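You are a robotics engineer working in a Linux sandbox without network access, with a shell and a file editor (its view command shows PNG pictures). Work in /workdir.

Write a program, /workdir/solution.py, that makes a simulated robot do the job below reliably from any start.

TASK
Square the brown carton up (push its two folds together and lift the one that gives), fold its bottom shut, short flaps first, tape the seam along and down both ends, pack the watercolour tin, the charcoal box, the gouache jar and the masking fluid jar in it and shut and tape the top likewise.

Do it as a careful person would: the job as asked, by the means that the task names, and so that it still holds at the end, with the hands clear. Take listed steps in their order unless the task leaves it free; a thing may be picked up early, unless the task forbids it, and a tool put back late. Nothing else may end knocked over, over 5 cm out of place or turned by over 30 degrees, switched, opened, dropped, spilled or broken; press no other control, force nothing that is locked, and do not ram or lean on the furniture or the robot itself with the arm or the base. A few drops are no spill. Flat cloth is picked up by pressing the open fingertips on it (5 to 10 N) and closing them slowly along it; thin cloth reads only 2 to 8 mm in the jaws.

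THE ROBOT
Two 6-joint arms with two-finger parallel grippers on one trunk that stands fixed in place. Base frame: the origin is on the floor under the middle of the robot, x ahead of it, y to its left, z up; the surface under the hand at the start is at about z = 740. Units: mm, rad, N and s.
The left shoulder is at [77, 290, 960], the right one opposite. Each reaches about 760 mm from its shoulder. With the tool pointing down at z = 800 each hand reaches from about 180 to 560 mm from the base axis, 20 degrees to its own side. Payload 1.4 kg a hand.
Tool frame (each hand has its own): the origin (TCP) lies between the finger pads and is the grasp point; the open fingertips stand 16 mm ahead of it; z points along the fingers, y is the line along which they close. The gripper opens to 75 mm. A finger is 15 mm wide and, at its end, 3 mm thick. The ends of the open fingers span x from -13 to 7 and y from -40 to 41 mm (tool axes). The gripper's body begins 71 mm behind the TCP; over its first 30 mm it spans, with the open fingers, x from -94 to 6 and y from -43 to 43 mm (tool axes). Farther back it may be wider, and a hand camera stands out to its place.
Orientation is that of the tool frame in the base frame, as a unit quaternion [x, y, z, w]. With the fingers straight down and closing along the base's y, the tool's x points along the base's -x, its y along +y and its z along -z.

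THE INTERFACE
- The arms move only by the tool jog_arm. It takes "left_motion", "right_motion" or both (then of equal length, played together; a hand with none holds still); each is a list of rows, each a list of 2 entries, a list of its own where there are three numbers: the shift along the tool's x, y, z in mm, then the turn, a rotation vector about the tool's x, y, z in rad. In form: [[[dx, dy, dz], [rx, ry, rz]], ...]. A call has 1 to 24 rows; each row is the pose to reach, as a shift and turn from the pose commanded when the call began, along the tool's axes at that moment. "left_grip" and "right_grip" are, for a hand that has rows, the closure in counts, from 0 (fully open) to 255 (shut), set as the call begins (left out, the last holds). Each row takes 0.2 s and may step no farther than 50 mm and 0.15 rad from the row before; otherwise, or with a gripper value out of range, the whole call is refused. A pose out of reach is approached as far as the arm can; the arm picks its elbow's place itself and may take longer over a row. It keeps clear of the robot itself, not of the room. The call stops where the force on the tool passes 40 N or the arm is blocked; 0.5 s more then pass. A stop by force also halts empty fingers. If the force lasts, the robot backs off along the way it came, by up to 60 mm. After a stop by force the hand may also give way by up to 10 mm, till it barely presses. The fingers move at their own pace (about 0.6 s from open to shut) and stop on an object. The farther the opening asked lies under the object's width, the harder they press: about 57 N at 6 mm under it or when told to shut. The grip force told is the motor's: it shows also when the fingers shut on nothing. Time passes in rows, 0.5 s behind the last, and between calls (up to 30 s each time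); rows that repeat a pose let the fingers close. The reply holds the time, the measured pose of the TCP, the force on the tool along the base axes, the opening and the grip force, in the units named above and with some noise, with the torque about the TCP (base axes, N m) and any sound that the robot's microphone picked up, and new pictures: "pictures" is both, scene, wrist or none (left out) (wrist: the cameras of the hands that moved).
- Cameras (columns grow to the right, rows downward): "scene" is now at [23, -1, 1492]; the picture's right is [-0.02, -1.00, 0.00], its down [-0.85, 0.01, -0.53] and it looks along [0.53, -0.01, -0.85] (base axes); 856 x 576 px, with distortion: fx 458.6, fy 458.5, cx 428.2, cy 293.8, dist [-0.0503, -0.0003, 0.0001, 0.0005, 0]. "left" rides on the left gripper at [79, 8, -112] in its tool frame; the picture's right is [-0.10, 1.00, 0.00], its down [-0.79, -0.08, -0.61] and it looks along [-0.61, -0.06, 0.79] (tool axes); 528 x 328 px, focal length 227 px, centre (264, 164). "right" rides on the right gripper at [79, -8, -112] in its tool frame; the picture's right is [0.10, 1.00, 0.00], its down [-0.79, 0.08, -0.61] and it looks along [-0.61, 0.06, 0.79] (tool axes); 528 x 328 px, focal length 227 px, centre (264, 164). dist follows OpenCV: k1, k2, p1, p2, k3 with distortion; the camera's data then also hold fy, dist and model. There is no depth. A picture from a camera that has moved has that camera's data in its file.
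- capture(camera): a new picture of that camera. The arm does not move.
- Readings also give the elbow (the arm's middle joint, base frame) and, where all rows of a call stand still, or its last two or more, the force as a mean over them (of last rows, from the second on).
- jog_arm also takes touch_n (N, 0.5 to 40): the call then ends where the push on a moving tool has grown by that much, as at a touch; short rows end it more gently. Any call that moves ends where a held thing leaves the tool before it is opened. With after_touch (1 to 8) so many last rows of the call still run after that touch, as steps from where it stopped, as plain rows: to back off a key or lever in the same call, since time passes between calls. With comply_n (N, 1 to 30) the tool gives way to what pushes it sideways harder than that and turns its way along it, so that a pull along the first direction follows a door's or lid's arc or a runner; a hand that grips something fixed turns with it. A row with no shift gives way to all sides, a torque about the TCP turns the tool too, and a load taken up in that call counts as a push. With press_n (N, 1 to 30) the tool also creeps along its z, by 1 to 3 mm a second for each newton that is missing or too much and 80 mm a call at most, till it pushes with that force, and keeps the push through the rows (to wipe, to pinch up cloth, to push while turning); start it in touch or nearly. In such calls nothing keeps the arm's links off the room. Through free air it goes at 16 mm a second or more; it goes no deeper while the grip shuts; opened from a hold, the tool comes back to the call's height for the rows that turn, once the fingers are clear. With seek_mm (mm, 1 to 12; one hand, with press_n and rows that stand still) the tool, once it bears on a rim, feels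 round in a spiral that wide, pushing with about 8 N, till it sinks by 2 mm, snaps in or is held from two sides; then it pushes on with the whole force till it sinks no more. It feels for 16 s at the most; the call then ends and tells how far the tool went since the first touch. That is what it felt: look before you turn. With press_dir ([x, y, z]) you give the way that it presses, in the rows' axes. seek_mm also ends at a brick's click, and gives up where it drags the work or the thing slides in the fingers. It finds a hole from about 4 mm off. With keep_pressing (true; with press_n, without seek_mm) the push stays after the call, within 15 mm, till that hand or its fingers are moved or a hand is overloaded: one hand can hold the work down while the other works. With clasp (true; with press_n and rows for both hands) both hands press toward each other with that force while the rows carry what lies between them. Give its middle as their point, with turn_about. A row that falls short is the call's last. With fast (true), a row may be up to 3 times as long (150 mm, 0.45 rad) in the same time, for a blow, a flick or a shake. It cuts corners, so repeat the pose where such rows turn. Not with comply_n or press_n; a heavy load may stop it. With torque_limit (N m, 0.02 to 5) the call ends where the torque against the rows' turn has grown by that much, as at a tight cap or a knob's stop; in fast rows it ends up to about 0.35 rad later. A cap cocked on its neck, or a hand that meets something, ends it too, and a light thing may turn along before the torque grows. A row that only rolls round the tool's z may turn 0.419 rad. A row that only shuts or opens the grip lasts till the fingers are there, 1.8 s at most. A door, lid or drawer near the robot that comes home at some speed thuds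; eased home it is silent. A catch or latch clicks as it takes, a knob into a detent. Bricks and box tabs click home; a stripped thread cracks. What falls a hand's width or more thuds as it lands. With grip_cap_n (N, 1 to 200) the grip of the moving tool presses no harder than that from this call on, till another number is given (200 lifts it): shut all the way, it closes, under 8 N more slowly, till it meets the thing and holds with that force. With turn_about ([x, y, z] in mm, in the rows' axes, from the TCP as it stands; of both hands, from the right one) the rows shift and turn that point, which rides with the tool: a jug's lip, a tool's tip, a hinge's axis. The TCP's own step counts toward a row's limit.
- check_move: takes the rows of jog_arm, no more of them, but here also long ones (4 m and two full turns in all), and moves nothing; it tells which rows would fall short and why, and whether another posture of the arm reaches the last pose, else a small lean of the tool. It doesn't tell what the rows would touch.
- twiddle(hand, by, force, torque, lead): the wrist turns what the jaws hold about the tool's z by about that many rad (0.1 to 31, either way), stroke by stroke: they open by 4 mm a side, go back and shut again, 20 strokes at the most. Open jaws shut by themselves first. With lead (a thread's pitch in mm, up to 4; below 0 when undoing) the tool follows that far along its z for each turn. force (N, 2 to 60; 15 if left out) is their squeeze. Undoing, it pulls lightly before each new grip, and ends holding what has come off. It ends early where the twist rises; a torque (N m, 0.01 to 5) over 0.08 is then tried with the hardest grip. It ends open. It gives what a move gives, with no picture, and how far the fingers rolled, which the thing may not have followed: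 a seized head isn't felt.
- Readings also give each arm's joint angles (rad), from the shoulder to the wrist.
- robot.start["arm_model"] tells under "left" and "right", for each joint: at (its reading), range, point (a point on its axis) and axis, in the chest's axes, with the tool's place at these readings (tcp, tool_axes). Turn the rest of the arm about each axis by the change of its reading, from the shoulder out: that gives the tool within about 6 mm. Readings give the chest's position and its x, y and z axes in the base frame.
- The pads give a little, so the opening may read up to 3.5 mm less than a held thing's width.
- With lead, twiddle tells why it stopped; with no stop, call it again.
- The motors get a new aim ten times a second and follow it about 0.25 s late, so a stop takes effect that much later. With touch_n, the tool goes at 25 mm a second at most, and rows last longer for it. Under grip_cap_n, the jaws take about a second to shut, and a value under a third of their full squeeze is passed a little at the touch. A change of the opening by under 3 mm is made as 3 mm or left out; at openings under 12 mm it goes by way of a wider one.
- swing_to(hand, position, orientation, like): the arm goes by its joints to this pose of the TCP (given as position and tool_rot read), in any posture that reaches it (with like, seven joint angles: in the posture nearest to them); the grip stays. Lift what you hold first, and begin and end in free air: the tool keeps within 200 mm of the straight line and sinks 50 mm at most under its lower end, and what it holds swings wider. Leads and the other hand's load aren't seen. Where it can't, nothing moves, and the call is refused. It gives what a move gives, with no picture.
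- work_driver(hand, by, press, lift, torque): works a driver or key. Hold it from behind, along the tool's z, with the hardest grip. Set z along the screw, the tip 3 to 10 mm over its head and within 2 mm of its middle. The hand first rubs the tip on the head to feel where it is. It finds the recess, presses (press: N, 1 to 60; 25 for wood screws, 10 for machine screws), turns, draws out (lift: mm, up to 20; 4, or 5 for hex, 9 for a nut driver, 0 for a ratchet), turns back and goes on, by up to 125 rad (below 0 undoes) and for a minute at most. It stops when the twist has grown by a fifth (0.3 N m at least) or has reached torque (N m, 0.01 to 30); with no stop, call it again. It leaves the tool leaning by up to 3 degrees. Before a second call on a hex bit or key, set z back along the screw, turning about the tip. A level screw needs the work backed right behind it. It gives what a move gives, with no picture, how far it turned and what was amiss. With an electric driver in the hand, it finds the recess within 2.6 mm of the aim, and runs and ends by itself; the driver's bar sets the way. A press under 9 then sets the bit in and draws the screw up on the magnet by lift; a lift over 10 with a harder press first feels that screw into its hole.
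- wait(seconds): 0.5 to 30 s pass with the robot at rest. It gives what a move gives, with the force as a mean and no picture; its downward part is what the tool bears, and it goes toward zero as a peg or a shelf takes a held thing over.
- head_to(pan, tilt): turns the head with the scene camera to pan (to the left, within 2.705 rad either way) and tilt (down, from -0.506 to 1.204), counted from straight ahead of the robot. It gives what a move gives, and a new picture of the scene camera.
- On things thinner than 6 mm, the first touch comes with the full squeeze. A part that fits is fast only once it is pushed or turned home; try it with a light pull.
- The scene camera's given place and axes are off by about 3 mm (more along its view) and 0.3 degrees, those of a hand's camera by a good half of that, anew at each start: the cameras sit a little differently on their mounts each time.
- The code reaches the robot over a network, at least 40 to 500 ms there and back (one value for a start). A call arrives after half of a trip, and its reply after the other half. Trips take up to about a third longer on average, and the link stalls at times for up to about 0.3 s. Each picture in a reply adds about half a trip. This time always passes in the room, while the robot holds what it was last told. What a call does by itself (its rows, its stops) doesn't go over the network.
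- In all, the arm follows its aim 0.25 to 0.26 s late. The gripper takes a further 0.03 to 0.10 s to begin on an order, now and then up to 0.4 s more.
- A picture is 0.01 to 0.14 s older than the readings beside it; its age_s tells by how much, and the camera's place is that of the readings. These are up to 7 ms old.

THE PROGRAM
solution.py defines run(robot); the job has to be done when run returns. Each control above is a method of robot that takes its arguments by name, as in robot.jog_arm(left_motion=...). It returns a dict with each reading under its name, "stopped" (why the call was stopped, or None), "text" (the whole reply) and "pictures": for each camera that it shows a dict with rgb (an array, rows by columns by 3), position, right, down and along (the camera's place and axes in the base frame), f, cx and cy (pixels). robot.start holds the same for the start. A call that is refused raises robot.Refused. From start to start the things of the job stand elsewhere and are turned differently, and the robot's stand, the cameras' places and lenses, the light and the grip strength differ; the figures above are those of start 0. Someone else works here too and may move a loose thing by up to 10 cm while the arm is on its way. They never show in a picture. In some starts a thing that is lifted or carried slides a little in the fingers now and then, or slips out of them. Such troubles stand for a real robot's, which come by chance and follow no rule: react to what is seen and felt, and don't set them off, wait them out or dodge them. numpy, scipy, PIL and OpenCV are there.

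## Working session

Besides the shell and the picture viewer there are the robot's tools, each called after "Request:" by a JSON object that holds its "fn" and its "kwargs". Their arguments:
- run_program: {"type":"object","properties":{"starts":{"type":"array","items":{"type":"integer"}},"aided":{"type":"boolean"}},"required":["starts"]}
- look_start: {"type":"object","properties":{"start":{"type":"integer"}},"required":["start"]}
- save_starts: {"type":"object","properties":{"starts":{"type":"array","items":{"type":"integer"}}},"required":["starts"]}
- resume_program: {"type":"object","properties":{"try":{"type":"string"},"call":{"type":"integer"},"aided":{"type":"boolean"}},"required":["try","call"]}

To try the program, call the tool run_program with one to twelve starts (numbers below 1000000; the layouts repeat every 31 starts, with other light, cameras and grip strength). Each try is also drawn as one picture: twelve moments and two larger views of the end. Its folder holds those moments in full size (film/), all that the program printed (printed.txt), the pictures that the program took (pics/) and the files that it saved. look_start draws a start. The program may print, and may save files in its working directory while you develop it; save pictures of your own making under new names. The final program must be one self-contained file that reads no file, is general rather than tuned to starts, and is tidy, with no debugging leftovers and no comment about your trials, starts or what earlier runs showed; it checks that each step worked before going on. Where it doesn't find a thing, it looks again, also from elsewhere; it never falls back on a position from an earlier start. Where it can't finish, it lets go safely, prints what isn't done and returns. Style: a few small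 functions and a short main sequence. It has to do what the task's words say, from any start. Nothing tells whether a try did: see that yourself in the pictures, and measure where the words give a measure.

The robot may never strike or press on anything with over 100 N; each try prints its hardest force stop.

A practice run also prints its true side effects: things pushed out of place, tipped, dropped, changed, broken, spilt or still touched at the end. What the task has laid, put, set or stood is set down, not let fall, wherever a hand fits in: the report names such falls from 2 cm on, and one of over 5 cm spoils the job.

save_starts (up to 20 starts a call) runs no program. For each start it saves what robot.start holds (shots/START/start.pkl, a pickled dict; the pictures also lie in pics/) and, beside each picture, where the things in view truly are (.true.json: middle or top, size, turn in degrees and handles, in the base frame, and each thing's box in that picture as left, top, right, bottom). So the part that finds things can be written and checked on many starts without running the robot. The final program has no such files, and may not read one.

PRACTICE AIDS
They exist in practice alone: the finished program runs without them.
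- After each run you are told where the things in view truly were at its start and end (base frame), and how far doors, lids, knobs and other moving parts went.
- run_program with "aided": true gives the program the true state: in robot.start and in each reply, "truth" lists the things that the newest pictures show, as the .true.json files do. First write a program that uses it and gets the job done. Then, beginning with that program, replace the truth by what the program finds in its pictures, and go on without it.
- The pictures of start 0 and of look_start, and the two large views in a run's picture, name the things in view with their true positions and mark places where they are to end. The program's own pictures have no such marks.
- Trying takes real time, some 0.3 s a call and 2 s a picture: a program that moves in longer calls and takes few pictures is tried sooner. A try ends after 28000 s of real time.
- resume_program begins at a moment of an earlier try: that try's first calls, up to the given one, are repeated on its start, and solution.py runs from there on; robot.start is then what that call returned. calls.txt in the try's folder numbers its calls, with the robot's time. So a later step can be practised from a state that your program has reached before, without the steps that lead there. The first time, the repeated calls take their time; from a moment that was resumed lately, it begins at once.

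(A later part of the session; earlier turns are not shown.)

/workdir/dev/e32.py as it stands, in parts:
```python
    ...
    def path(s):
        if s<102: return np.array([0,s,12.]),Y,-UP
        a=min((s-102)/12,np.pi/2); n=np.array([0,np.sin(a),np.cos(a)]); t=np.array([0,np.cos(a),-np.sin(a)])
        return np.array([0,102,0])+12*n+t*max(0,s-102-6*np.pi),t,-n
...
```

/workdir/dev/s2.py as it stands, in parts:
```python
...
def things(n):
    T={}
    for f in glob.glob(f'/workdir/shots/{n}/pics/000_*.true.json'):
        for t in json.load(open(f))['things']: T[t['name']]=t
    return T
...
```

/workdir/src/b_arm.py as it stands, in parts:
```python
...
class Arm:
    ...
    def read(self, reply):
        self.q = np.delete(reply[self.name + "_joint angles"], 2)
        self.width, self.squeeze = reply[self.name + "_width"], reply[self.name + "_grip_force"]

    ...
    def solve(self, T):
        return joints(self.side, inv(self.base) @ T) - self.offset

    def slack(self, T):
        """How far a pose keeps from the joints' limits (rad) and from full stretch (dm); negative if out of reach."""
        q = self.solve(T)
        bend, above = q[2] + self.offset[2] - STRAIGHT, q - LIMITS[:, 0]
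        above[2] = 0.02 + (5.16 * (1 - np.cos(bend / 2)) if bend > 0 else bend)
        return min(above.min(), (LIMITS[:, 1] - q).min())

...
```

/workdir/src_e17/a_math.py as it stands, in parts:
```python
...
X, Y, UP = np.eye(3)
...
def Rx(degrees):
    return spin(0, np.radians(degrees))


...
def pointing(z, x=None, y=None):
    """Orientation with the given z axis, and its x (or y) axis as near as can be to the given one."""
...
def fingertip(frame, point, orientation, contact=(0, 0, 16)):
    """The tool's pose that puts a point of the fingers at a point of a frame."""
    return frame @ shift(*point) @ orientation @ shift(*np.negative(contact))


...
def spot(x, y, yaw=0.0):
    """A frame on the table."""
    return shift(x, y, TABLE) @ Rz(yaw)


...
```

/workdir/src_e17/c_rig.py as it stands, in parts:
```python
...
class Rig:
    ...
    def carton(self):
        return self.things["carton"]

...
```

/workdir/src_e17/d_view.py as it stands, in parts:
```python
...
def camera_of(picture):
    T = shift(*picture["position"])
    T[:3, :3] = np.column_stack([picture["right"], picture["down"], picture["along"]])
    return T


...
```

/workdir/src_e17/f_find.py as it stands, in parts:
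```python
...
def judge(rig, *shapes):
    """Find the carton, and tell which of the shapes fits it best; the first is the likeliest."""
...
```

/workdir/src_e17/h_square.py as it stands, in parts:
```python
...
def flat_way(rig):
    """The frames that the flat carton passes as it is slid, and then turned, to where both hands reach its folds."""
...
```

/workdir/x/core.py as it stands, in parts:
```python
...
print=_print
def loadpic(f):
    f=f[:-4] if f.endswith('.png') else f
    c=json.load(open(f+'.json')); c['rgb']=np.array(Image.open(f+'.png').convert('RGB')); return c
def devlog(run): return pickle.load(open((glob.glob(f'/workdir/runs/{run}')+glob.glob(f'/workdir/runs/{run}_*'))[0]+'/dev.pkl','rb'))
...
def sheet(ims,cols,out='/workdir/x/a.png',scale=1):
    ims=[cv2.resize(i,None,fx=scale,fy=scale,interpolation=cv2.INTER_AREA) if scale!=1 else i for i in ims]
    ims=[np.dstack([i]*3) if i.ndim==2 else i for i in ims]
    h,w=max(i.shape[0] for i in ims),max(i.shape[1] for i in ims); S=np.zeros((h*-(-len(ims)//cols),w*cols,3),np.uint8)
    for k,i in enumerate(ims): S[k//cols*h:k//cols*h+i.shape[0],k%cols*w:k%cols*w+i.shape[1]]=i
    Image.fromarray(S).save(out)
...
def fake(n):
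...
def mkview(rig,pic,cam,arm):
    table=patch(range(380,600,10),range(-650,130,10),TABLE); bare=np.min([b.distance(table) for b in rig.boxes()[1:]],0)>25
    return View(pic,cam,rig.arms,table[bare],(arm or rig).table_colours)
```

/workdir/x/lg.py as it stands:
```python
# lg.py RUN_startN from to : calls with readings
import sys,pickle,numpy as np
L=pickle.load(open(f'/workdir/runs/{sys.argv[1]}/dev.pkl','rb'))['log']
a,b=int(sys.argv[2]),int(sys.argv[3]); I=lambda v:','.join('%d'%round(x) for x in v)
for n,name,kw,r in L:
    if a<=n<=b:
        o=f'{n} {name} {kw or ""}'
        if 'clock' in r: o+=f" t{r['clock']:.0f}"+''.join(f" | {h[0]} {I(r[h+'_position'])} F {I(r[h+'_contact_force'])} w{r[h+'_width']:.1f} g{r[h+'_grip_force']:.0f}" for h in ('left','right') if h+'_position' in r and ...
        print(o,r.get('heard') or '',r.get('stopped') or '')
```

View /workdir/runs/089_start1008/film.png

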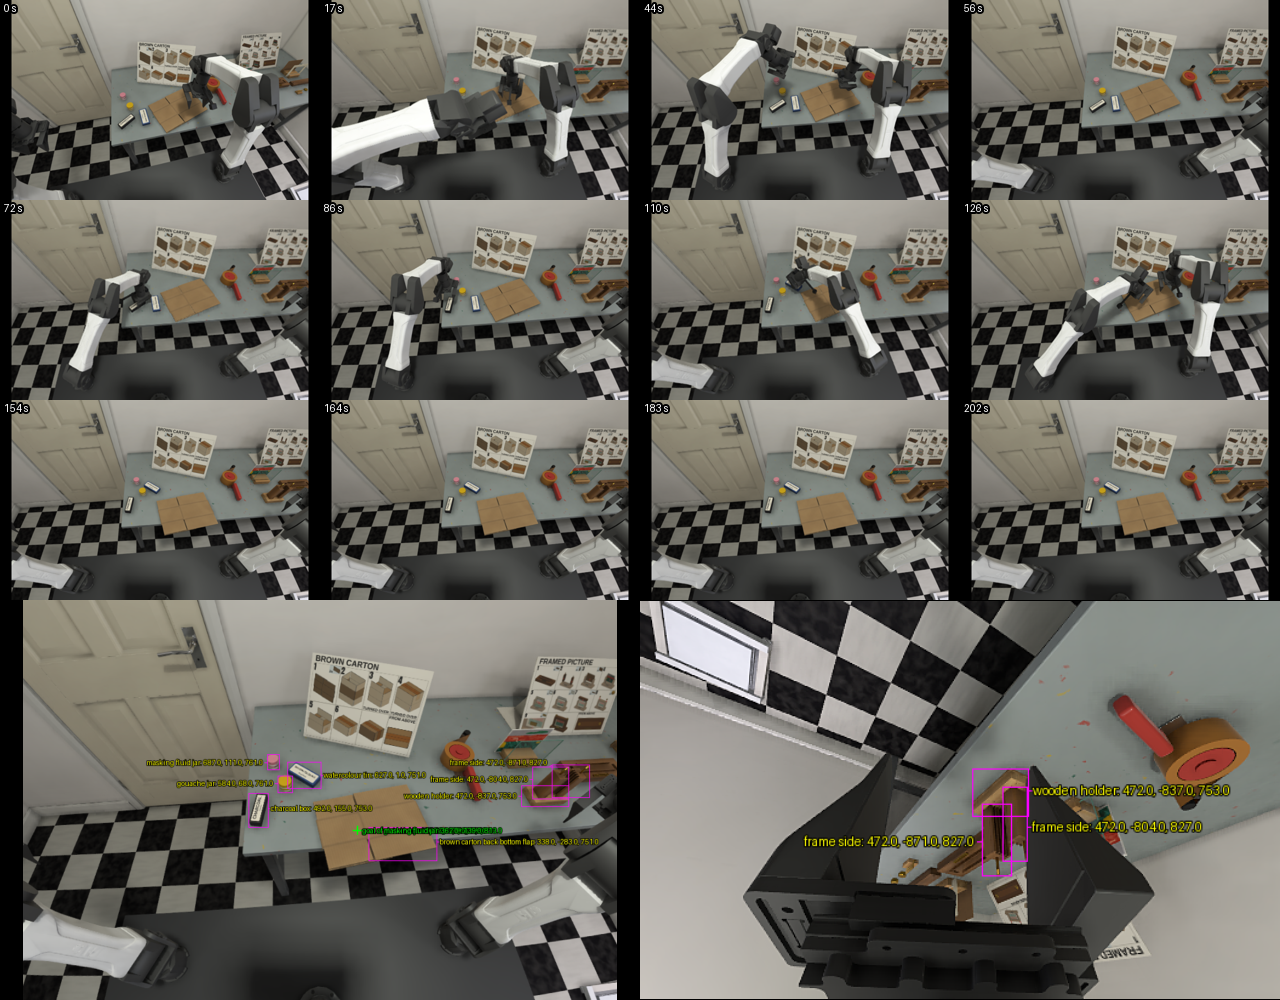

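```bash
cd /workdir/x; cat ../src/d_view.py | sed -n 1,200p; ls ../runs/089_start1008/pics | tail -24 | grep png; tail -32 ../runs/089_start1008/calls.txt | tr '\n' ';'
```

```text
# ---------------------------------------------------------------- seeing

def camera_of(picture):
    T = shift(*picture["position"])
    T[:3, :3] = np.column_stack([picture["right"], picture["down"], picture["along"]])
    return T


class View:
    """A picture, with its camera's pose and its colours as seen against the table's."""

    def __init__(self, picture, camera, arms, bare, table_colours):
        self.lens = {key: picture[key] for key in ("f", "fy", "cx", "cy", "dist") if picture.get(key) is not None}
        self.camera = camera
        red, green, blue = np.moveaxis(np.log(cv2.GaussianBlur(np.float32(picture["rgb"]), (0, 0), 0.6) + 6), -1, 0)
        warm, greenish = red - blue, green - (red + blue) / 2
        self.hidden = np.zeros(warm.shape, np.uint8)
        for arm in arms:
            self.hide(*arm.balls(arm.q))
        if len(table_colours) < 6:
            pixels = self.project(bare)
            table_colours.append(self.sample(np.dstack([warm, greenish]), pixels)[self.visible(pixels)])
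        table = np.vstack([*table_colours, [0, 0]])
        tint = np.median(table[table[:, 0] <= np.percentile(table[:, 0], 35)], 0).astype(np.float32)
        warm, greenish, light = warm - tint[0], greenish - tint[1], (red + green + blue) / 3
        light = light - np.median(light)
        self.colours = {"card": np.clip((warm - 0.16) / 0.4, 0, 1) * (greenish > -0.12),
                        "warm": warm,
                        "hot": np.clip((warm - 0.35) / 0.7, 0, 1),
                        "not blue": np.clip(warm, -0.6, 0.1) / 0.8 + light / 2,
                        "blue": np.clip((-warm - 0.2) / 0.3, 0, 1),
                        "black": np.clip((-light - 0.4) / 0.5, 0, 1) * (np.abs(warm - 0.05) < 0.3),
                        "light": light / 0.9,
                        "paper": light / 0.6 + np.clip(warm, 0, 0.25) / 0.4,
                        "yellow": np.clip((greenish - 0.12) / 0.25, 0, 1),
                        "pink": np.clip((-greenish - 0.04) / 0.12, 0, 1) * (warm < 0.95),
                        "red": np.clip((-greenish - 0.05) / 0.3, 0, 1)}

    def project(self, points, camera=None):
        local = at(inv(self.camera if camera is None else camera), points)
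        depth = np.maximum(local[..., 2], 10)
        x, y = np.clip(local[..., 0] / depth, -20, 20), np.clip(local[..., 1] / depth, -20, 20)
        k1, k2, p1, p2, k3 = self.lens.get("dist", np.zeros(5))
        r = np.minimum(x * x + y * y, 2.5)
        gain = 1 + r * (k1 + r * (k2 + r * k3))
        x, y = x * gain + 2 * p1 * x * y + p2 * (r + 2 * x * x), y * gain + p1 * (r + 2 * y * y) + 2 * p2 * x * y
        f = self.lens["f"]
        return np.stack([self.lens["cx"] + f * x, self.lens["cy"] + self.lens.get("fy", f) * y], -1) - 0.5

    def hide(self, centres, radii):
        around = np.array([(cos(a), sin(a), 0) for a in range(0, 360, 30)])
        for centre, radius in zip(centres, radii):
            sight = centre - self.camera[:3, 3]
            if sight @ self.camera[:3, 2] > radius + 5:
                rim = centre + 1.1 * radius * at(pointing(sight, x=self.camera[:3, 0]), around)
                cv2.fillConvexPoly(self.hidden, cv2.convexHull(np.int32(self.project(rim))), 1)

    @staticmethod
    def sample(image, pixels):
        grid = np.float32(pixels).reshape(len(pixels), -1, 2)
        values = cv2.remap(image, grid, None, cv2.INTER_LINEAR, borderMode=cv2.BORDER_REPLICATE)
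        return values.reshape(pixels.shape[:-1] + image.shape[2:])

    def visible(self, pixels):
        inside = ((pixels > 2) & (pixels < np.array(self.hidden.shape[::-1]) - 3)).all(-1)
        return inside & (self.sample(self.hidden, pixels) == 0)

    def plan_view(self, colour, xs, ys, height):
        """The colour as it lies on a level plane (rows along x), and where that is in sight."""
        points = np.stack(np.broadcast_arrays(xs[:, None], ys[None], height), -1)
        pixels = self.project(points)
        return self.sample(self.colours[colour], pixels), self.visible(pixels)


def outline(view, camera, parts):
    """Places on the silhouette of convex parts: two corners' numbers, a share between them, the outward normal."""
    first, hulls, places = 0, [], []
    for part in parts:
        pixels = np.float32(view.project(part, camera))
        order = cv2.convexHull(pixels, returnPoints=False)[:, 0]
        along = np.roll(pixels[order], -1, 0) - pixels[order]
        lengths = np.linalg.norm(along, axis=1) + 1e-6
        normals = along[:, ::-1] * [1, -1] / lengths[:, None]
        hulls.append((normals, (normals * pixels[order]).sum(1)))
        for i, j, length, normal in zip(order, np.roll(order, -1), lengths, normals):
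            count = int(min(length / 5 + (0.6 if len(part) > 8 else 0), 30))
            places += [(first + i, first + j, (k + 0.5) / count, *normal) for k in range(count)]
        first += len(part)
    places = np.array(places).reshape(-1, 5)
    outside = view.project(points_at(parts, places), camera) + 1.5 * places[:, 3:]
    covered = np.any([(outside @ normals.T < offsets).all(1) for normals, offsets in hulls], 0)
    return places[~covered]


def points_at(parts, places):
    corners, share = np.vstack(parts), places[:, 2:3]
    return corners[places[:, 0].astype(int)] * (1 - share) + corners[places[:, 1].astype(int)] * share


def edges(view, camera, parts, colour, reach):
    """Seek the colour's edge near the silhouette. Gives the places in sight, the edge's pixels and where it shows."""
    places = outline(view, camera, parts)
    pixels = view.project(points_at(parts, places), camera)
    if len(places):
        seen = view.visible(pixels)
        places, pixels = places[seen], pixels[seen]
    if not len(places):
        return places, pixels, np.zeros(0, bool)
    offsets = np.arange(-reach - 2.5, reach + 2.6, 0.5)
    profile = view.sample(view.colours[colour], pixels[:, None] + offsets[:, None] * places[:, None, 3:])
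    step = sum(profile[:, 5 - k:-5 - k] - profile[:, 5 + k:profile.shape[1] - 5 + k] for k in (2, 3, 4)) / 3
    offsets = offsets[5:-5]
    best = (np.minimum(step, 1.5) - 0.3 * np.abs(offsets) / reach).argmax(1)
    weights = np.maximum(step, 0) ** 3 * (np.abs(offsets - offsets[best, None]) <= 2) + 1e-9
    found = pixels + ((weights * offsets).sum(1) / weights.sum(1))[:, None] * places[:, 3:]
    return places, found, (step[np.arange(len(best)), best] > 0.4) & view.visible(found)


def fit(scene, guess, spread, reaches, start=None):
    """Adjust numbers till silhouettes lie on their edges. scene(numbers) lists (view, camera, parts, colour).

    Gives the numbers and, for each entry of the scene, how many places match and how many are in sight."""
    guess, spread = np.array(guess, float), np.array(spread, float)
    numbers, free = np.array(guess if start is None else start), np.flatnonzero(spread)
    for reach in reaches:
        matches = [edges(*entry, reach) for entry in scene(numbers)]

        def misses(values):
            return [((view.project(points_at(parts, places[good]), camera) - found[good]) * places[good, 3:]).sum(1)
                    for (view, camera, parts, _), (places, found, good) in zip(scene(values), matches)]

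        miss = np.concatenate(misses(numbers))
        slopes = np.array([np.concatenate(misses(numbers + 0.01 * spread[i] * (np.arange(len(guess)) == i))) - miss
                           for i in free]).T / 0.01
        change = np.zeros(len(free))
        for scale in np.geomspace(reach, max(0.7, reach / 8), 6):
            weighted = slopes.T * 0.25 / (1 + ((miss + slopes @ change) / scale) ** 2)
            change = np.linalg.solve(weighted @ slopes + np.eye(len(free)),
                                     -weighted @ miss - (numbers - guess)[free] / spread[free])
        numbers[free] += change * spread[free]
    return numbers, [((np.abs(m) < 2).sum(), len(match[0])) for m, match in zip(misses(numbers), matches)]


def table_edges(view):
    """The x of the table's front edge and the y of its left edge."""
    def steps(xs, ys, axis):
        maps = [cv2.blur(view.plan_view(colour, xs, ys, TABLE)[0], (1, 3) if axis else (3, 1))
                for colour in ("light", "warm")]
        light, warm = (np.abs(m[3:] - m[:-3]) for m in np.moveaxis(maps, axis + 1, 1))
        return light + 1.5 * warm

    xs, ys = np.arange(440, 130, -2.0), np.arange(60, 480, 2.0)
    lines = np.minimum(steps(xs, np.arange(-640, 90, 5.0), 0), 0.2).mean(1)
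    lines -= np.median(lines[:20])
    first = np.argmax(lines > 0.72 * lines.max())
    front = xs[first + 2 + lines[first:first + 4].argmax()]
    return front, ys[2 + np.percentile(steps(np.arange(front + 20, front + 560, 5.0), ys, 1), 35, axis=1).argmax()]


def clutter_edge(view, front, start):
    """The y, to the right of a start, at which the wooden things on the table begin."""
    ys = np.arange(start, start - 200, -4.0)
    wood = view.plan_view("card", np.arange(front + 60, front + 380, 4.0), ys, TABLE)[0] > 0.5
    return ys[np.argmax(np.r_[wood.mean(0)[:-1] > 0.12, True])]


def search(view, thing, yaws, low, high, taken=()):
    """Slide and turn the thing's silhouette between two corners on the table, but not into the boxes that are taken.
    Gives the best x, y and yaw."""
    eye, cell = view.camera[:3, 3], thing.blur / 2
    state = thing.state.copy()
    level = np.vstack(thing.parts(state))[:, 2].mean()
    stencils = []
    for state[2] in yaws:
        stencils.append([((eye + (p - eye) * ((level - eye[2]) / (p[:, 2:] - eye[2])))[:, :2] - state[:2]) / cell
                         for p in thing.parts(state)])
    half = int(min(max(np.abs(np.vstack(s)).max() for s in stencils), 200)) + 6
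    xs, ys = (np.arange(a - half * cell, b + (half + 1) * cell, cell) for a, b in zip(low, high))
    image, seen = view.plan_view(thing.colour, xs, ys, level)
    filled = cv2.GaussianBlur(image * seen, (0, 0), 4) / (cv2.GaussianBlur(np.float32(seen), (0, 0), 4) + 1e-3)
    image = np.where(seen, image, filled)
    places = np.stack(np.broadcast_arrays(xs[half:-half, None], ys[None, half:-half], TABLE + 10), -1)
    barred, best = sum(box.distance(places) < 0 for box in taken), []
    for yaw, polygons in zip(yaws, stencils):
        mask = np.zeros((2 * half + 1,) * 2, np.float32)
        for polygon in polygons:
            cv2.fillConvexPoly(mask, cv2.convexHull(np.int32((polygon[:, ::-1] + half) * 16)), 1, shift=4)
        mask -= cv2.GaussianBlur(mask, (0, 0), 2)
        score = cv2.matchTemplate(image, mask / np.abs(mask).sum(), cv2.TM_CCORR) - barred
        i, j = np.unravel_index(score.argmax(), score.shape)
        best.append((score[i, j], xs[i + half], ys[j + half], yaw))
    return max(best)[1:]


087_scene.png
095_scene.png
103_scene.png
104_scene.png
112_scene.png
113_scene.png
121_scene.png
122_scene.png
129_scene.png
130_scene.png
137_scene.png
138_scene.png
93 163.8 s capture;94 164.1 s capture;95 166.2 s jog_arm;96 168.2 s jog_arm;97 169.2 s swing_to;98 171.2 s jog_arm;99 172.1 s swing_to;100 173.5 s jog_arm;101 173.6 s capture;102 173.9 s capture;103 176.0 s jog_arm;104 177.7 s jog_arm;105 178.5 s swing_to;106 180.6 s jog_arm;107 181.5 s swing_to;108 182.8 s jog_arm;109 183.0 s capture;110 183.3 s capture;111 185.4 s jog_arm;112 187.1 s jog_arm;113 188.0 s swing_to;114 190.1 s jog_arm;115 191.0 s swing_to;116 192.3 s jog_arm;117 192.5 s capture;118 192.8 s capture;119 194.8 s jog_arm;120 196.5 s jog_arm;121 197.3 s swing_to;122 199.4 s jog_arm;123 200.3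 s swing_to;124 201.8 s jog_arm;
```

```bash
cd /workdir/x; cat > t62.py <<'E'
from core import *
rig=fake(16); print(rig.work[:2,3],flat_way(rig)[-1][:2,3],rig.back)
edge={1:(0,-3,16),-1:(0,6.5,16)}
def finger(F,arm,y,z,tilt): return fingertip(F,(0,y,z),Rx(-arm.side*tilt)@pointing(-UP,y=Y),edge[arm.side])
for x,y in ((420,-204),(405,-204),(410,-230),(410,-85),(420,-140)):
  for yaw in (-8,-4,0,4,8):
    F=spot(x,y,yaw); a=rig.right; T=finger(F,a,-185.5,63.5,40); T0=finger(F,a,-170.5,8.5,40); L=finger(F,rig.left,170.5,3,30); L2=finger(F,rig.left,170.5,5,54)
    print(x,y,yaw,'r hover %.2f low %.2f'%(a.slack(T),a.slack(T0)),a.solve(T).round(2).tolist(),'l %.2f %.2f'%(rig.left.slack(L),rig.left.slack(L2)))
E
python3 t62.py; grep -h "^  carton\|ERR" ../runs/08[78]_*/log.txt | head -0; python3 - <<'E'
import glob,pickle,numpy as np,re
for d in sorted(glob.glob('/workdir/runs/08[378]_*')):
    L=open(d+'/log.txt').read().split('\n'); 
    i=next((k for k,l in enumerate(L) if l.startswith('  square 7 #')),None)
    if i: print(d[-13:],L[i][:70])
E
```

```text
[ 420. -125.] [ 420.  -204.7] 734.0
420 -204 -8 r hover 0.39 low 0.58 [-0.54, 0.87, 1.44, 1.14, 0.94, -0.5] l 0.48 0.64
420 -204 -4 r hover 0.29 low 0.48 [-0.51, 0.95, 1.3, 1.24, 0.95, -0.55] l 0.69 0.67
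420 -204 0 r hover 0.19 low 0.37 [-0.48, 1.03, 1.14, 1.35, 0.97, -0.6] l 0.89 0.71
420 -204 4 r hover 0.07 low 0.26 [-0.45, 1.13, 0.95, 1.46, 0.98, -0.65] l 1.09 0.75
420 -204 8 r hover -0.08 low 0.13 [-0.43, 1.25, 0.7, 1.61, 1.0, -0.69] l 1.15 0.81
405 -204 -8 r hover 0.42 low 0.61 [-0.56, 0.83, 1.52, 1.12, 0.94, -0.52] l 0.61 0.65
405 -204 -4 r hover 0.33 low 0.51 [-0.53, 0.9, 1.39, 1.21, 0.96, -0.57] l 0.82 0.68
405 -204 0 r hover 0.23 low 0.41 [-0.5, 0.98, 1.24, 1.3, 0.97, -0.62] l 1.03 0.72
405 -204 4 r hover 0.13 low 0.31 [-0.47, 1.06, 1.08, 1.41, 0.99, -0.66] l 1.12 0.76
405 -204 8 r hover 0.01 low 0.20 [-0.44, 1.16, 0.89, 1.53, 1.0, -0.71] l 1.15 0.82
410 -230 -8 r hover 0.32 low 0.51 [-0.6, 0.9, 1.38, 1.21, 0.96, -0.58] l 0.45 0.66
410 -230 -4 r hover 0.23 low 0.41 [-0.57, 0.98, 1.24, 1.31, 0.97, -0.62] l 0.66 0.70
410 -230 0 r hover 0.12 low 0.31 [-0.54, 1.06, 1.08, 1.41, 0.99, -0.67] l 0.86 0.74
410 -230 4 r hover 0.01 low 0.20 [-0.51, 1.16, 0.88, 1.53, 1.0, -0.71] l 1.05 0.79
410 -230 8 r hover -0.15 low 0.07 [-0.48, 1.3, 0.62, 1.68, 1.02, -0.75] l 1.17 0.85
410 -85 -8 r hover 0.79 low 0.84 [-0.27, 0.63, 1.86, 0.75, 0.88, -0.17] l 0.89 0.59
410 -85 -4 r hover 0.69 low 0.85 [-0.25, 0.71, 1.73, 0.85, 0.89, -0.23] l 1.00 0.60
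410 -85 0 r hover 0.58 low 0.77 [-0.23, 0.78, 1.6, 0.95, 0.89, -0.3] l 1.04 0.61
410 -85 4 r hover 0.48 low 0.66 [-0.21, 0.86, 1.45, 1.06, 0.91, -0.36] l 1.05 0.63
410 -85 8 r hover 0.37 low 0.55 [-0.19, 0.95, 1.29, 1.17, 0.92, -0.42] l 1.07 0.66
420 -140 -8 r hover 0.60 low 0.80 [-0.4, 0.74, 1.67, 0.94, 0.9, -0.33] l 0.71 0.61
420 -140 -4 r hover 0.50 low 0.69 [-0.37, 0.82, 1.53, 1.04, 0.91, -0.39] l 0.93 0.62
420 -140 0 r hover 0.40 low 0.58 [-0.35, 0.9, 1.39, 1.14, 0.92, -0.45] l 1.06 0.65
420 -140 4 r hover 0.29 low 0.47 [-0.33, 0.98, 1.23, 1.25, 0.94, -0.5] l 1.08 0.68
420 -140 8 r hover 0.17 low 0.35 [-0.3, 1.07, 1.05, 1.36, 0.95, -0.55] l 1.10 0.72
/083_start103   square 7 #71 lw:6 [356.0, -70.0, 814.0] -86.0 tilt 0
/083_start115   square 7 #146 lw:9 [366.0, -157.0, 814.0] -92.0 tilt 0
/083_start186   square 7 #113 lw:7 [358.0, -73.0, 813.0] -93.0 tilt 0
/083_start189   square 7 #94 lw:9 [358.0, -155.0, 814.0] -91.0 tilt 0
/083_start203   square 7 #447 lw:6 [361.0, -76.0, 814.0] -89.0 tilt 0
/083_start205   square 7 #88 lw:6 [360.0, -14.0, 814.0] -89.0 tilt 0
/083_start209   square 7 #89 lw:7 [365.0, -106.0, 814.0] -88.0 tilt 0
/083_start212   square 7 #89 lw:7 [361.0, -18.0, 813.0] -93.0 tilt 0
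/083_start213   square 7 #50 lw:6 [355.0, -11.0, 814.0] -92.0 tilt 0
/083_start214   square 7 #100 lw:7 [365.0, -40.0, 814.0] -92.0 tilt 0
/083_start215   square 7 #90 lw:6 [369.0, -117.0, 813.0] -90.0 tilt 0
/083_start216   square 7 #83 lw:8 [365.0, -117.0, 814.0] -95.0 tilt 0
s/087_start16   square 7 #104 lw:6 [364.0, -130.0, 814.0] -88.0 tilt 0
s/087_start18   square 7 #97 lw:5 [361.0, -139.0, 813.0] -91.0 tilt 0
s/087_start21   square 7 #149 lw:6 [362.0, -11.0, 814.0] -88.0 tilt 0
/087_start345   square 7 #113 lw:7 [365.0, -146.0, 814.0] -91.0 tilt 0
/087_start348   square 7 #100 lw:7 [355.0, -155.0, 813.0] -94.0 tilt 0
/087_start513   square 7 #147 lw:7 [358.0, -73.0, 813.0] -92.0 tilt 0
/087_start519   square 7 #90 lw:7 [369.0, -102.0, 814.0] -92.0 tilt 0
/087_start522   square 7 #71 lw:6 [361.0, -26.0, 814.0] -92.0 tilt 0
/087_start523   square 7 #51 lw:5 [356.0, -20.0, 813.0] -87.0 tilt 0
/087_start524   square 7 #111 lw:6 [369.0, -38.0, 814.0] -89.0 tilt 0
/087_start525   square 7 #102 lw:7 [362.0, -104.0, 813.0] -89.0 tilt 0
/087_start526   square 7 #83 lw:6 [366.0, -124.0, 813.0] -93.0 tilt 0
/088_start513   square 7 #116 lw:9 [354.0, -71.0, 814.0] -90.0 tilt 0
/088_start591   square 7 #89 lw:8 [359.0, -134.0, 814.0] -87.0 tilt 0
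/088_start593   square 7 #109 lw:8 [361.0, -142.0, 814.0] -90.0 tilt 0
/088_start594   square 7 #113 lw:9 [362.0, -159.0, 814.0] -91.0 tilt 0
/088_start600   square 7 #123 lw:9 [370.0, -87.0, 814.0] -90.0 tilt 0
/088_start601   square 7 #92 lw:8 [357.0, -109.0, 814.0] -91.0 tilt 0
/088_start604   square 7 #129 lw:3 [347.0, -157.0, 814.0] -84.0 tilt 0
/088_start607   square 7 #99 lw:5 [363.0, -141.0, 814.0] -86.0 tilt 0
/088_start608   square 7 #91 lw:4 [359.0, -11.0, 813.0] -92.0 tilt 0
/088_start617   square 7 #100 lw:6 [356.0, -45.0, 813.0] -91.0 tilt 0
/088_start618   square 7 #102 lw:7 [363.0, -107.0, 814.0] -89.0 tilt 0
/088_start619   square 7 #84 lw:7 [366.0, -121.0, 814.0] -93.0 tilt 0
```

```bash
cd /workdir/x; cat > t63.py <<'E'
import core
from core import *
rig=fake(16); d='../runs/089_start1008/pics/'
core.spy=lambda r,t,v:print('   ',t,np.round(v,2).tolist())
rig.stand_aside=lambda:None
for k,s in (('watercolour tin',(627,1,230)),('charcoal box',(492,155,-10))): rig.things[k].state[:3]=s
rig.carton.state[:3]=412,-204,7
for n in ('095','104','113','122','130'):
    pic=loadpic(d+n+'_scene.png'); rig.look=lambda arm=None: mkview(rig,pic,camera_of(pic),None)
    print(n,judge(rig, *((angle, 0, 0, 0, 0, 0) for angle in (2, 85, 60, 40, 22))))
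E
python3 t63.py; grep -h -A5 "^STEP 1 " ../runs/08[378]_*/log.txt | grep judge | awk '{printf "%s/%s ", $2, $3; if (NR%5==0) print ""}' | sed -E 's/,0,0,0,0,0//g' | head -40
```

```text
    judge [0.66, 411.75, -201.82, 6.89, 2.0, 0.0, 0.0, 0.0, 0.0, 0.0]
    judge [0.0, 412.0, -204.0, 7.0, 85.0, 0.0, 0.0, 0.0, 0.0, 0.0]
    judge [0.0, 412.0, -204.0, 7.0, 60.0, 0.0, 0.0, 0.0, 0.0, 0.0]
    judge [0.0, 412.0, -204.0, 7.0, 40.0, 0.0, 0.0, 0.0, 0.0, 0.0]
    judge [0.66, 411.35, -201.4, 6.2, 3.76, 0.0, 0.0, 0.0, 0.0, 0.0]
095 0
    judge [0.92, 411.96, -202.14, 6.76, 2.0, 0.0, 0.0, 0.0, 0.0, 0.0]
    judge [0.69, 365.43, -158.87, -82.07, 71.72, 0.0, 0.0, 0.0, 0.0, 0.0]
    judge [0.81, 391.03, -187.09, -82.16, 58.58, 0.0, 0.0, 0.0, 0.0, 0.0]
    judge [1.0, 410.74, -201.17, 6.48, 3.59, 0.0, 0.0, 0.0, 0.0, 0.0]
    judge [0.98, 411.41, -201.63, 6.62, 2.81, 0.0, 0.0, 0.0, 0.0, 0.0]
104 3
    judge [0.92, 411.97, -202.1, 6.76, 2.0, 0.0, 0.0, 0.0, 0.0, 0.0]
    judge [0.75, 368.13, -182.22, -81.95, 72.19, 0.0, 0.0, 0.0, 0.0, 0.0]
    judge [0.81, 391.12, -187.08, -82.13, 58.54, 0.0, 0.0, 0.0, 0.0, 0.0]
    judge [0.77, 393.83, -188.1, -82.19, 56.74, 0.0, 0.0, 0.0, 0.0, 0.0]
    judge [0.97, 411.42, -201.59, 6.63, 2.82, 0.0, 0.0, 0.0, 0.0, 0.0]
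113 4
    judge [0.93, 411.98, -202.1, 6.76, 2.0, 0.0, 0.0, 0.0, 0.0, 0.0]
    judge [0.7, 365.32, -158.68, -82.05, 71.81, 0.0, 0.0, 0.0, 0.0, 0.0]
    judge [0.81, 391.83, -187.32, -82.11, 58.11, 0.0, 0.0, 0.0, 0.0, 0.0]
    judge [0.77, 393.84, -188.13, -82.19, 56.73, 0.0, 0.0, 0.0, 0.0, 0.0]
    judge [0.96, 411.4, -201.59, 6.62, 2.83, 0.0, 0.0, 0.0, 0.0, 0.0]
122 0
    judge [0.93, 411.96, -202.11, 6.76, 2.0, 0.0, 0.0, 0.0, 0.0, 0.0]
    judge [0.74, 368.02, -182.2, -81.92, 72.25, 0.0, 0.0, 0.0, 0.0, 0.0]
    judge [0.81, 391.01, -187.07, -82.15, 58.6, 0.0, 0.0, 0.0, 0.0, 0.0]
    judge [0.99, 410.8, -201.15, 6.49, 3.55, 0.0, 0.0, 0.0, 0.0, 0.0]
    judge [0.97, 411.37, -201.57, 6.61, 2.85, 0.0, 0.0, 0.0, 0.0, 0.0]
130 3
1.00/418,-183,16,2 0.00/418,-183,16,85 0.80/397,-164,-73,60 1.00/418,-183,16,2 1.00/419,-183,16,2 
1.00/504,-331,-9,2 0.00/503,-331,-9,85 0.85/459,-304,-98,61 1.00/504,-331,-9,2 1.00/504,-331,-9,1 
1.00/461,-137,-84,2 0.68/411,-134,-172,70 0.00/461,-137,-84,60 0.00/461,-137,-84,40 1.00/461,-137,-84,2 
0.94/339,-311,4,2 0.72/300,-270,-85,77 0.79/322,-278,-84,62 0.95/338,-310,3,3 0.95/339,-311,4,2 
0.94/349,-245,-9,2 0.00/349,-245,-9,85 0.80/332,-233,-98,59 0.77/337,-236,-98,55 0.94/349,-245,-9,2 
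1.00/486,-168,4,2 0.00/485,-167,4,85 0.82/451,-159,-85,60 0.81/463,-164,-84,52 1.00/486,-168,4,2 
1.00/492,-230,-20,2 0.00/491,-230,-19,85 0.84/445,-226,-108,60 0.80/479,-190,-108,48 1.00/492,-230,-20,2 
1.00/488,-150,-31,2 0.00/488,-150,-30,85 0.83/437,-164,-120,59 0.79/449,-172,-120,50 1.00/488,-150,-31,2 
1.00/508,-95,-9,2 0.00/508,-95,-9,85 0.84/468,-107,-98,58 0.81/482,-113,-98,49 1.00/509,-96,-9,1 
0.91/330,-111,-23,2 0.00/329,-111,-23,85 0.75/322,-89,-112,60 0.62/333,-106,-22,27 0.91/330,-111,-23,2 
1.00/469,-192,35,2 0.00/468,-192,35,85 0.93/432,-158,-55,65 1.00/468,-192,35,2 1.00/469,-192,35,2 
1.00/536,-274,-17,2 0.00/535,-273,-16,85 0.85/495,-220,-105,60 0.80/521,-227,-105,45 1.00/536,-274,-16,2 
1.00/526,-247,18,2 0.92/471,-215,-71,69 0.96/478,-214,-70,65 1.00/525,-247,18,3 1.00/525,-247,18,2 
0.99/489,-278,-20,2 0.00/490,-278,-19,85 0.76/440,-264,-108,62 0.78/478,-231,-108,48 0.99/489,-278,-20,2 
1.00/506,-184,-5,2 0.00/506,-184,-4,85 0.82/464,-178,-94,60 0.83/486,-136,-93,49 1.00/506,-183,-5,3 
1.00/480,-302,0,2 0.00/480,-302,0,85 0.84/437,-273,-89,64 1.00/480,-302,0,3 1.00/480,-302,0,2 
0.99/379,-308,-9,2 0.00/379,-308,-9,85 0.78/358,-287,-98,59 0.99/379,-308,-9,2 0.99/379,-308,-9,2 
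0.95/355,-246,-8,2 0.00/355,-246,-8,85 0.80/338,-234,-97,58 0.79/339,-235,-98,57 0.95/355,-246,-8,2 
1.00/492,-227,-19,2 0.00/492,-228,-19,85 0.84/447,-225,-108,59 0.79/478,-188,-108,49 1.00/493,-228,-19,2 
0.99/489,-152,-31,2 0.00/489,-152,-31,85 0.82/436,-165,-120,60 0.79/450,-174,-120,50 0.99/489,-152,-31,2 
1.00/502,-95,-9,2 0.00/502,-95,-9,85 0.84/461,-107,-98,59 0.00/502,-95,-9,40 1.00/502,-95,-9,2 
0.88/329,-112,-23,2 0.00/329,-112,-23,85 0.76/322,-90,-112,60 0.65/333,-107,-22,28 0.88/329,-112,-23,2 
1.00/465,-193,35,2 0.00/465,-192,35,85 0.91/429,-159,-55,65 1.00/465,-193,35,2 1.00/465,-193,35,2 
1.00/536,-271,-16,2 0.00/536,-270,-16,85 0.85/495,-218,-105,60 0.80/522,-224,-105,45 1.00/537,-271,-16,2 
0.95/355,-246,-8,2 0.00/354,-246,-8,85 0.80/337,-234,-98,59 0.79/339,-235,-98,57 0.95/355,-247,-8,2 
1.00/391,-248,10,2 0.00/391,-248,10,85 0.77/371,-223,-79,60 1.00/391,-247,10,2 1.00/391,-248,10,2 
1.00/481,-304,0,2 0.00/481,-303,0,85 0.84/445,-276,-89,60 1.00/481,-303,0,3 1.00/481,-304,0,2 
1.00/389,-333,10,2 0.00/389,-332,10,85 0.83/364,-291,-80,64 1.00/389,-332,9,3 1.00/389,-332,9,2 
1.00/477,-157,-2,2 0.00/477,-157,-2,85 0.79/443,-155,-91,59 0.76/455,-160,-91,51 1.00/477,-157,-2,2 
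1.00/406,-242,-2,2 0.00/406,-242,-2,85 0.79/384,-227,-91,58 1.00/406,-242,-2,2 1.00/406,-242,-2,2 
1.00/425,-287,12,2 0.91/379,-249,-77,73 0.81/392,-249,-77,65 1.00/424,-286,12,3 1.00/424,-286,12,2 
0.99/489,-278,-19,2 0.00/489,-277,-19,85 0.77/457,-225,-108,59 0.68/462,-279,-108,47 0.99/489,-277,-19,2 
1.00/487,-169,4,2 0.00/487,-169,4,85 0.80/454,-161,-85,59 0.76/460,-122,-85,53 1.00/487,-169,4,2 
0.90/331,-111,-23,2 0.00/331,-111,-23,85 0.77/323,-90,-112,60 0.64/335,-107,-22,28 0.91/332,-112,-22,1 
1.00/468,-191,35,2 0.00/468,-190,35,85 0.83/432,-158,-54,64 1.00/468,-191,35,3 1.00/468,-191,35,2 
1.00/534,-271,-17,2 0.00/534,-270,-16,85 0.83/494,-218,-105,59 0.77/519,-224,-105,46 1.00/534,-271,-16,2 
```

```bash
cd /workdir; for r in 071 074 076 077 078; do f=$(ls -d runs/${r}_* | head -1)/solution.py; echo "== $r"; grep -n -E "^def (.*near|.*draw|.*pull|.*shove|.*drag|.*nudge|.*fetch)" $f; done; f=$(ls -d runs/076_* | head -1)/solution.py; awk '/^def (pull_near|draw_near|bring_near|pull_closer|fetch)/,/^$/' $f | head -50; ls -d runs/*_start11 runs/*_start42 runs/*_start73 runs/*_start104 runs/*_start135 2>/dev/null | tr '\n' ' '; for d in runs/076_start11 runs/077_start11 runs/078_start11; do echo $d; grep -E "Trouble|ERR|DONE|watercolour" $d/log.txt | cut -c1-150 | head -12; done
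```

```text
== 071
1055:def drag(rig, name, poses, frames):
1065:def pull_near(rig, name):
== 074
117:def near(A, B, distance, angle):
1116:def drag(rig, name, poses, frames):
1126:def pull_near(rig, name):
== 076
117:def near(A, B, distance, angle):
1147:def drag(rig, name, poses, frames):
1157:def pull_near(rig, name):
1719:def draw_back(rig, arm):
== 077
117:def near(A, B, distance, angle):
1151:def bring_near(rig, name):
1189:def drag(rig, name, poses, frames, force):
1198:def shove(rig, name, places, height):
1854:def draw_back(rig, arm):
== 078
117:def near(A, B, distance, angle):
1164:def bring_near(rig, name):
1204:def drag(rig, name, poses, frames, force):
1213:def shove(rig, name, places, height):
1889:def draw_back(rig, arm):
def pull_near(rig, name):
    """Slide a flat item that no hand can take toward the left shoulder."""
    item, hand = rig.things[name], rig.left

runs/074_start11 runs/075_start11 runs/076_start11 runs/077_start11 runs/078_start11 runs/076_start11
Trouble: the long flaps jam.
Trouble: the long flaps jam.
STEP 11 pack watercolour tin
Trouble: no hand can move the watercolour tin.
Trouble: no hand can move the watercolour tin.
Trouble: no hand can move the watercolour tin.
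Trouble: no hand can move the watercolour tin.
ERR Trouble('no hand can move the watercolour tin') ['experiment:1955', 'job:1950', 'attempt:1758', 'pack:1695', 'approach:869', 'choose:1679', 'move_
runs/077_start11
STEP 11 pack watercolour tin
Trouble: no hand can move the watercolour tin.
Trouble: a move ended early: stopped in row 2 (left hand): the force on the tool passed its limit at 40 N (the readings are from after the stop); the 
Trouble: a move ended early: stopped in row 4 (left hand): the arm was blocked (hand on something outside); the commanded pose is now the measured one
  MOVED ('watercolour tin', (np.float64(15.843216049309902), np.float64(0.02832765086800117)))
Trouble: no hand can move the watercolour tin.
ERR Trouble('no hand can move the watercolour tin') ['experiment:2092', 'job:2087', 'attempt:1893', 'pack:1836', 'approach:891', 'choose:1823', 'move_
runs/078_start11
Trouble: the gouache jar has been moved.
Trouble: the fingers don't get round the gouache jar.
STEP 11 pack watercolour tin
   last look #499 watercolour tin 0.00 0 0.00
   put look #510 watercolour tin 0.78 33 0.01
   last look #517 watercolour tin 0.81 1 0.00
   put look #528 watercolour tin 0.98 8 0.00
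   last look #536 watercolour tin 0.95 2 0.01
Trouble: no hand can move the tape gun.
DONE
```

```bash
cd /workdir; sed -n 1135,1180p runs/076_start11/solution.py; grep -n "pull_near" runs/076_start11/solution.py; cd x; n=$(grep -A0 "SNAP 11" ../runs/076_start11/log.txt | awk '{print $3}'); echo $n; python3 lg.py 076_start11 $n $((n+45)) l | cut -c1-120; python3 - <<'E'
from core import *
D=devlog('076_start11'); last=None
for n,name,kw,r in D['log']:
    for t in r.get('truth',[]):
        if t['name']=='watercolour tin':
            s=(t['centre'],t['yaw'])
            if s!=last: print(n,s); last=s
E
```

```text
def pressing(rig, arm, name, point, frames):
    """The tool's pose, in a flat thing's frame, for open fingertips to rest on a point of it all along its way;
    None if there is none."""
    middle = at(frames[len(frames) // 2], point)
    outward = np.degrees(np.arctan2(middle[1] - 300 * arm.side, middle[0] - 60)) - yaw_of(frames[len(frames) // 2])
    for pitch, swerve in itertools.product((15, 25, 35, 43, 50, 56), (0, -20, 20, -40, 40)):
        T = shift(*point) @ Rz(outward + swerve) @ Ry(-pitch) @ pointing(-UP, x=-X) @ shift(-7, 0, -16)
        if all(room(rig, arm, F @ T, name) > 0 for F in frames):
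            return T
    return None


def drag(rig, name, poses, frames):
    """From above: press the fingertips on a flat thing and slide it through the frames."""
    start = rig.things[name].frame
    rig.move({arm: up(start @ T, 3) for arm, T in poses.items()}, step=15)
    rig.move({arm: start @ T for arm, T in poses.items()}, dict.fromkeys(poses, -6 * UP), hold=2)
    rig.move({arm: [F @ T for F in frames] for arm, T in poses.items()}, step=14, angle=0.06, settle=1)
    rig.relax({arm: hover(frames[-1] @ T) for arm, T in poses.items()})
    rig.things[name].expect(frames[-1])


def pull_near(rig, name):
    """Slide a flat item that no hand can take toward the left shoulder."""
    item, hand = rig.things[name], rig.left

    def choose():
        obstacles = rig.boxes(but=[name])[1:]
        for _, place in free_places(rig, name):
            nearer = np.hypot(*(item.state[:2] - (60, 300))) - np.hypot(*(place[:2, 3] - (60, 300)))
            if nearer > 60 and apart(place, item.frame)[1] < 0.1:
                frames = [blend(item.frame, place, s) for s in np.linspace(0, 1, 8)]
                rims = np.vstack([at(F, item.rim) for F in frames[2:]])
                if (min(box.distance(rims).min() for box in obstacles) > 5
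                        and (T := pressing(rig, hand, name, (0, 0, item.height), frames)) is not None):
                    return {hand: hover(item.frame @ T), rig.right: ASIDE}, {hand: T}, frames
        raise Trouble(f"the {name} can't be slid within reach")

    if not item.period:
        raise Trouble(f"no hand reaches the {name}")
    drag(rig, name, *approach(rig, name, choose, 20)[1:])
    find(rig, name)


# ---------------------------------------------------------------- squaring the carton up

1107:                pull_near(rig, name)
1157:def pull_near(rig, name):
421
421 capture {'camera': 'scene'}  
422 capture {'camera': 'scene'}  
423 jog_arm {'left_grip': 187, 'right_grip': 187} t669 | l 695,102,848 F -4,1,1 w20.4 g0  
424 capture {'camera': 'left'}  
425 capture {'camera': 'scene'}  
426 capture {'camera': 'scene'}  
427 jog_arm  t675 | l 215,579,1002 F 0,1,0 w20.4 g0  
428 capture {'camera': 'scene'}  
429 jog_arm  t681 | l 476,333,894 F -3,0,0 w20.4 g0  
430 jog_arm  t686 | l 716,115,802 F -6,2,0 w20.4 g0  
431 jog_arm  t688 | l 716,115,794 F -4,2,5 w20.4 g0  
432 jog_arm  t693 | l 494,40,770 F 3,-1,0 w20.4 g0  
433 jog_arm  t694 | l 490,30,776 F 1,0,-1 w20.4 g0  
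434 jog_arm  t696 | l 481,16,850 F 1,0,-1 w20.4 g0  
435 capture {'camera': 'scene'}  
436 jog_arm  t701 | l 217,580,1004 F 0,-1,0 w20.4 g0  
437 capture {'camera': 'scene'}  
438 jog_arm  t704 | l 214,577,997 F 0,1,1 w20.4 g0  
439 jog_arm  t706 | l 216,579,1075 F -1,-2,-3 w20.4 g0  
440 swing_to {'hand': 'left', 'position': [217.22004922661333, 574.3332061395558, 1080.410920504083], 'orientation': [-0
441 jog_arm  t708 | l 221,583,1082 F -2,-1,-2 w20.4 g0  
442 swing_to {'hand': 'right', 'position': [213.91576894870698, -572.2337740104363, 1073.3905854666048], 'orientation': 
443 jog_arm  t711 | l 220,581,1003 F 0,2,1 w20.4 g0  
444 capture {'camera': 'scene'}  
445 jog_arm {'left_grip': 187, 'right_grip': 187} t719 | l 695,104,851 F -5,2,1 w20.4 g0  
446 capture {'camera': 'left'}  
447 capture {'camera': 'scene'}  
448 capture {'camera': 'scene'}  
449 jog_arm  t725 | l 218,583,1006 F 2,1,1 w20.4 g0  
450 capture {'camera': 'scene'}  
451 jog_arm  t731 | l 479,334,898 F -2,0,0 w20.4 g0  
452 jog_arm  t736 | l 719,115,805 F -6,2,1 w20.4 g0  
453 jog_arm  t738 | l 719,117,795 F 2,-1,6 w20.4 g0  
454 jog_arm  t743 | l 493,43,770 F 3,-1,2 w20.4 g0  
455 jog_arm  t744 | l 490,37,772 F 1,1,-1 w20.4 g0  
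456 jog_arm  t745 | l 483,15,849 F 1,0,-1 w20.4 g0  
457 capture {'camera': 'scene'}  
458 jog_arm  t750 | l 220,583,1007 F 0,-1,-1 w20.4 g0  
459 capture {'camera': 'scene'}  
460 jog_arm  t753 | l 220,582,1007 F 0,1,0 w20.4 g0  
461 jog_arm  t755 | l 220,578,1058 F -2,-2,-3 w20.4 g0  
462 swing_to {'hand': 'left', 'position': [221.39999123315812, 579.2757856056724, 1058.8684636304715], 'orientation': [-
463 jog_arm  t758 | l 220,578,1060 F -1,-1,-2 w20.4 g0  
464 swing_to {'hand': 'right', 'position': [213.50385498552635, -574.8820960803756, 1080.1301594652082], 'orientation': 
465 jog_arm  t760 | l 221,580,1005 F 0,1,1 w20.4 g0  
466 capture {'camera': 'scene'}  
1 ([730.0, 126.0, 751.0], 151.0)
430 ([731.0, 126.0, 751.0], 151.0)
498 ([730.0, 125.0, 751.0], 151.0)
```

```bash
cd /workdir/x; rm -f a.png; python3 - <<'E'
from core import *
import re
d='../runs/089_start1003/'
F=sorted(glob.glob(d+'pics/*_scene.png')); print(len(F),[os.path.basename(f)[:3] for f in F[-40:]])
F=[F[k] for k in (2,-28,-24,-20,-16,-12,-8,-1)]
sheet([loadpic(f)['rgb'][60:400,150:620] for f in F],4,scale=0.9)
E
```

```text
99 ['358', '359', '373', '374', '376', '380', '396', '397', '398', '402', '403', '420', '421', '422', '426', '427', '439', '440', '444', '451', '452', '455', '459', '470', '473', '477', '488', '492', '501', '505', '512', '516', '520', '532', '536', '540', '549', '556', '563', '570']
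```

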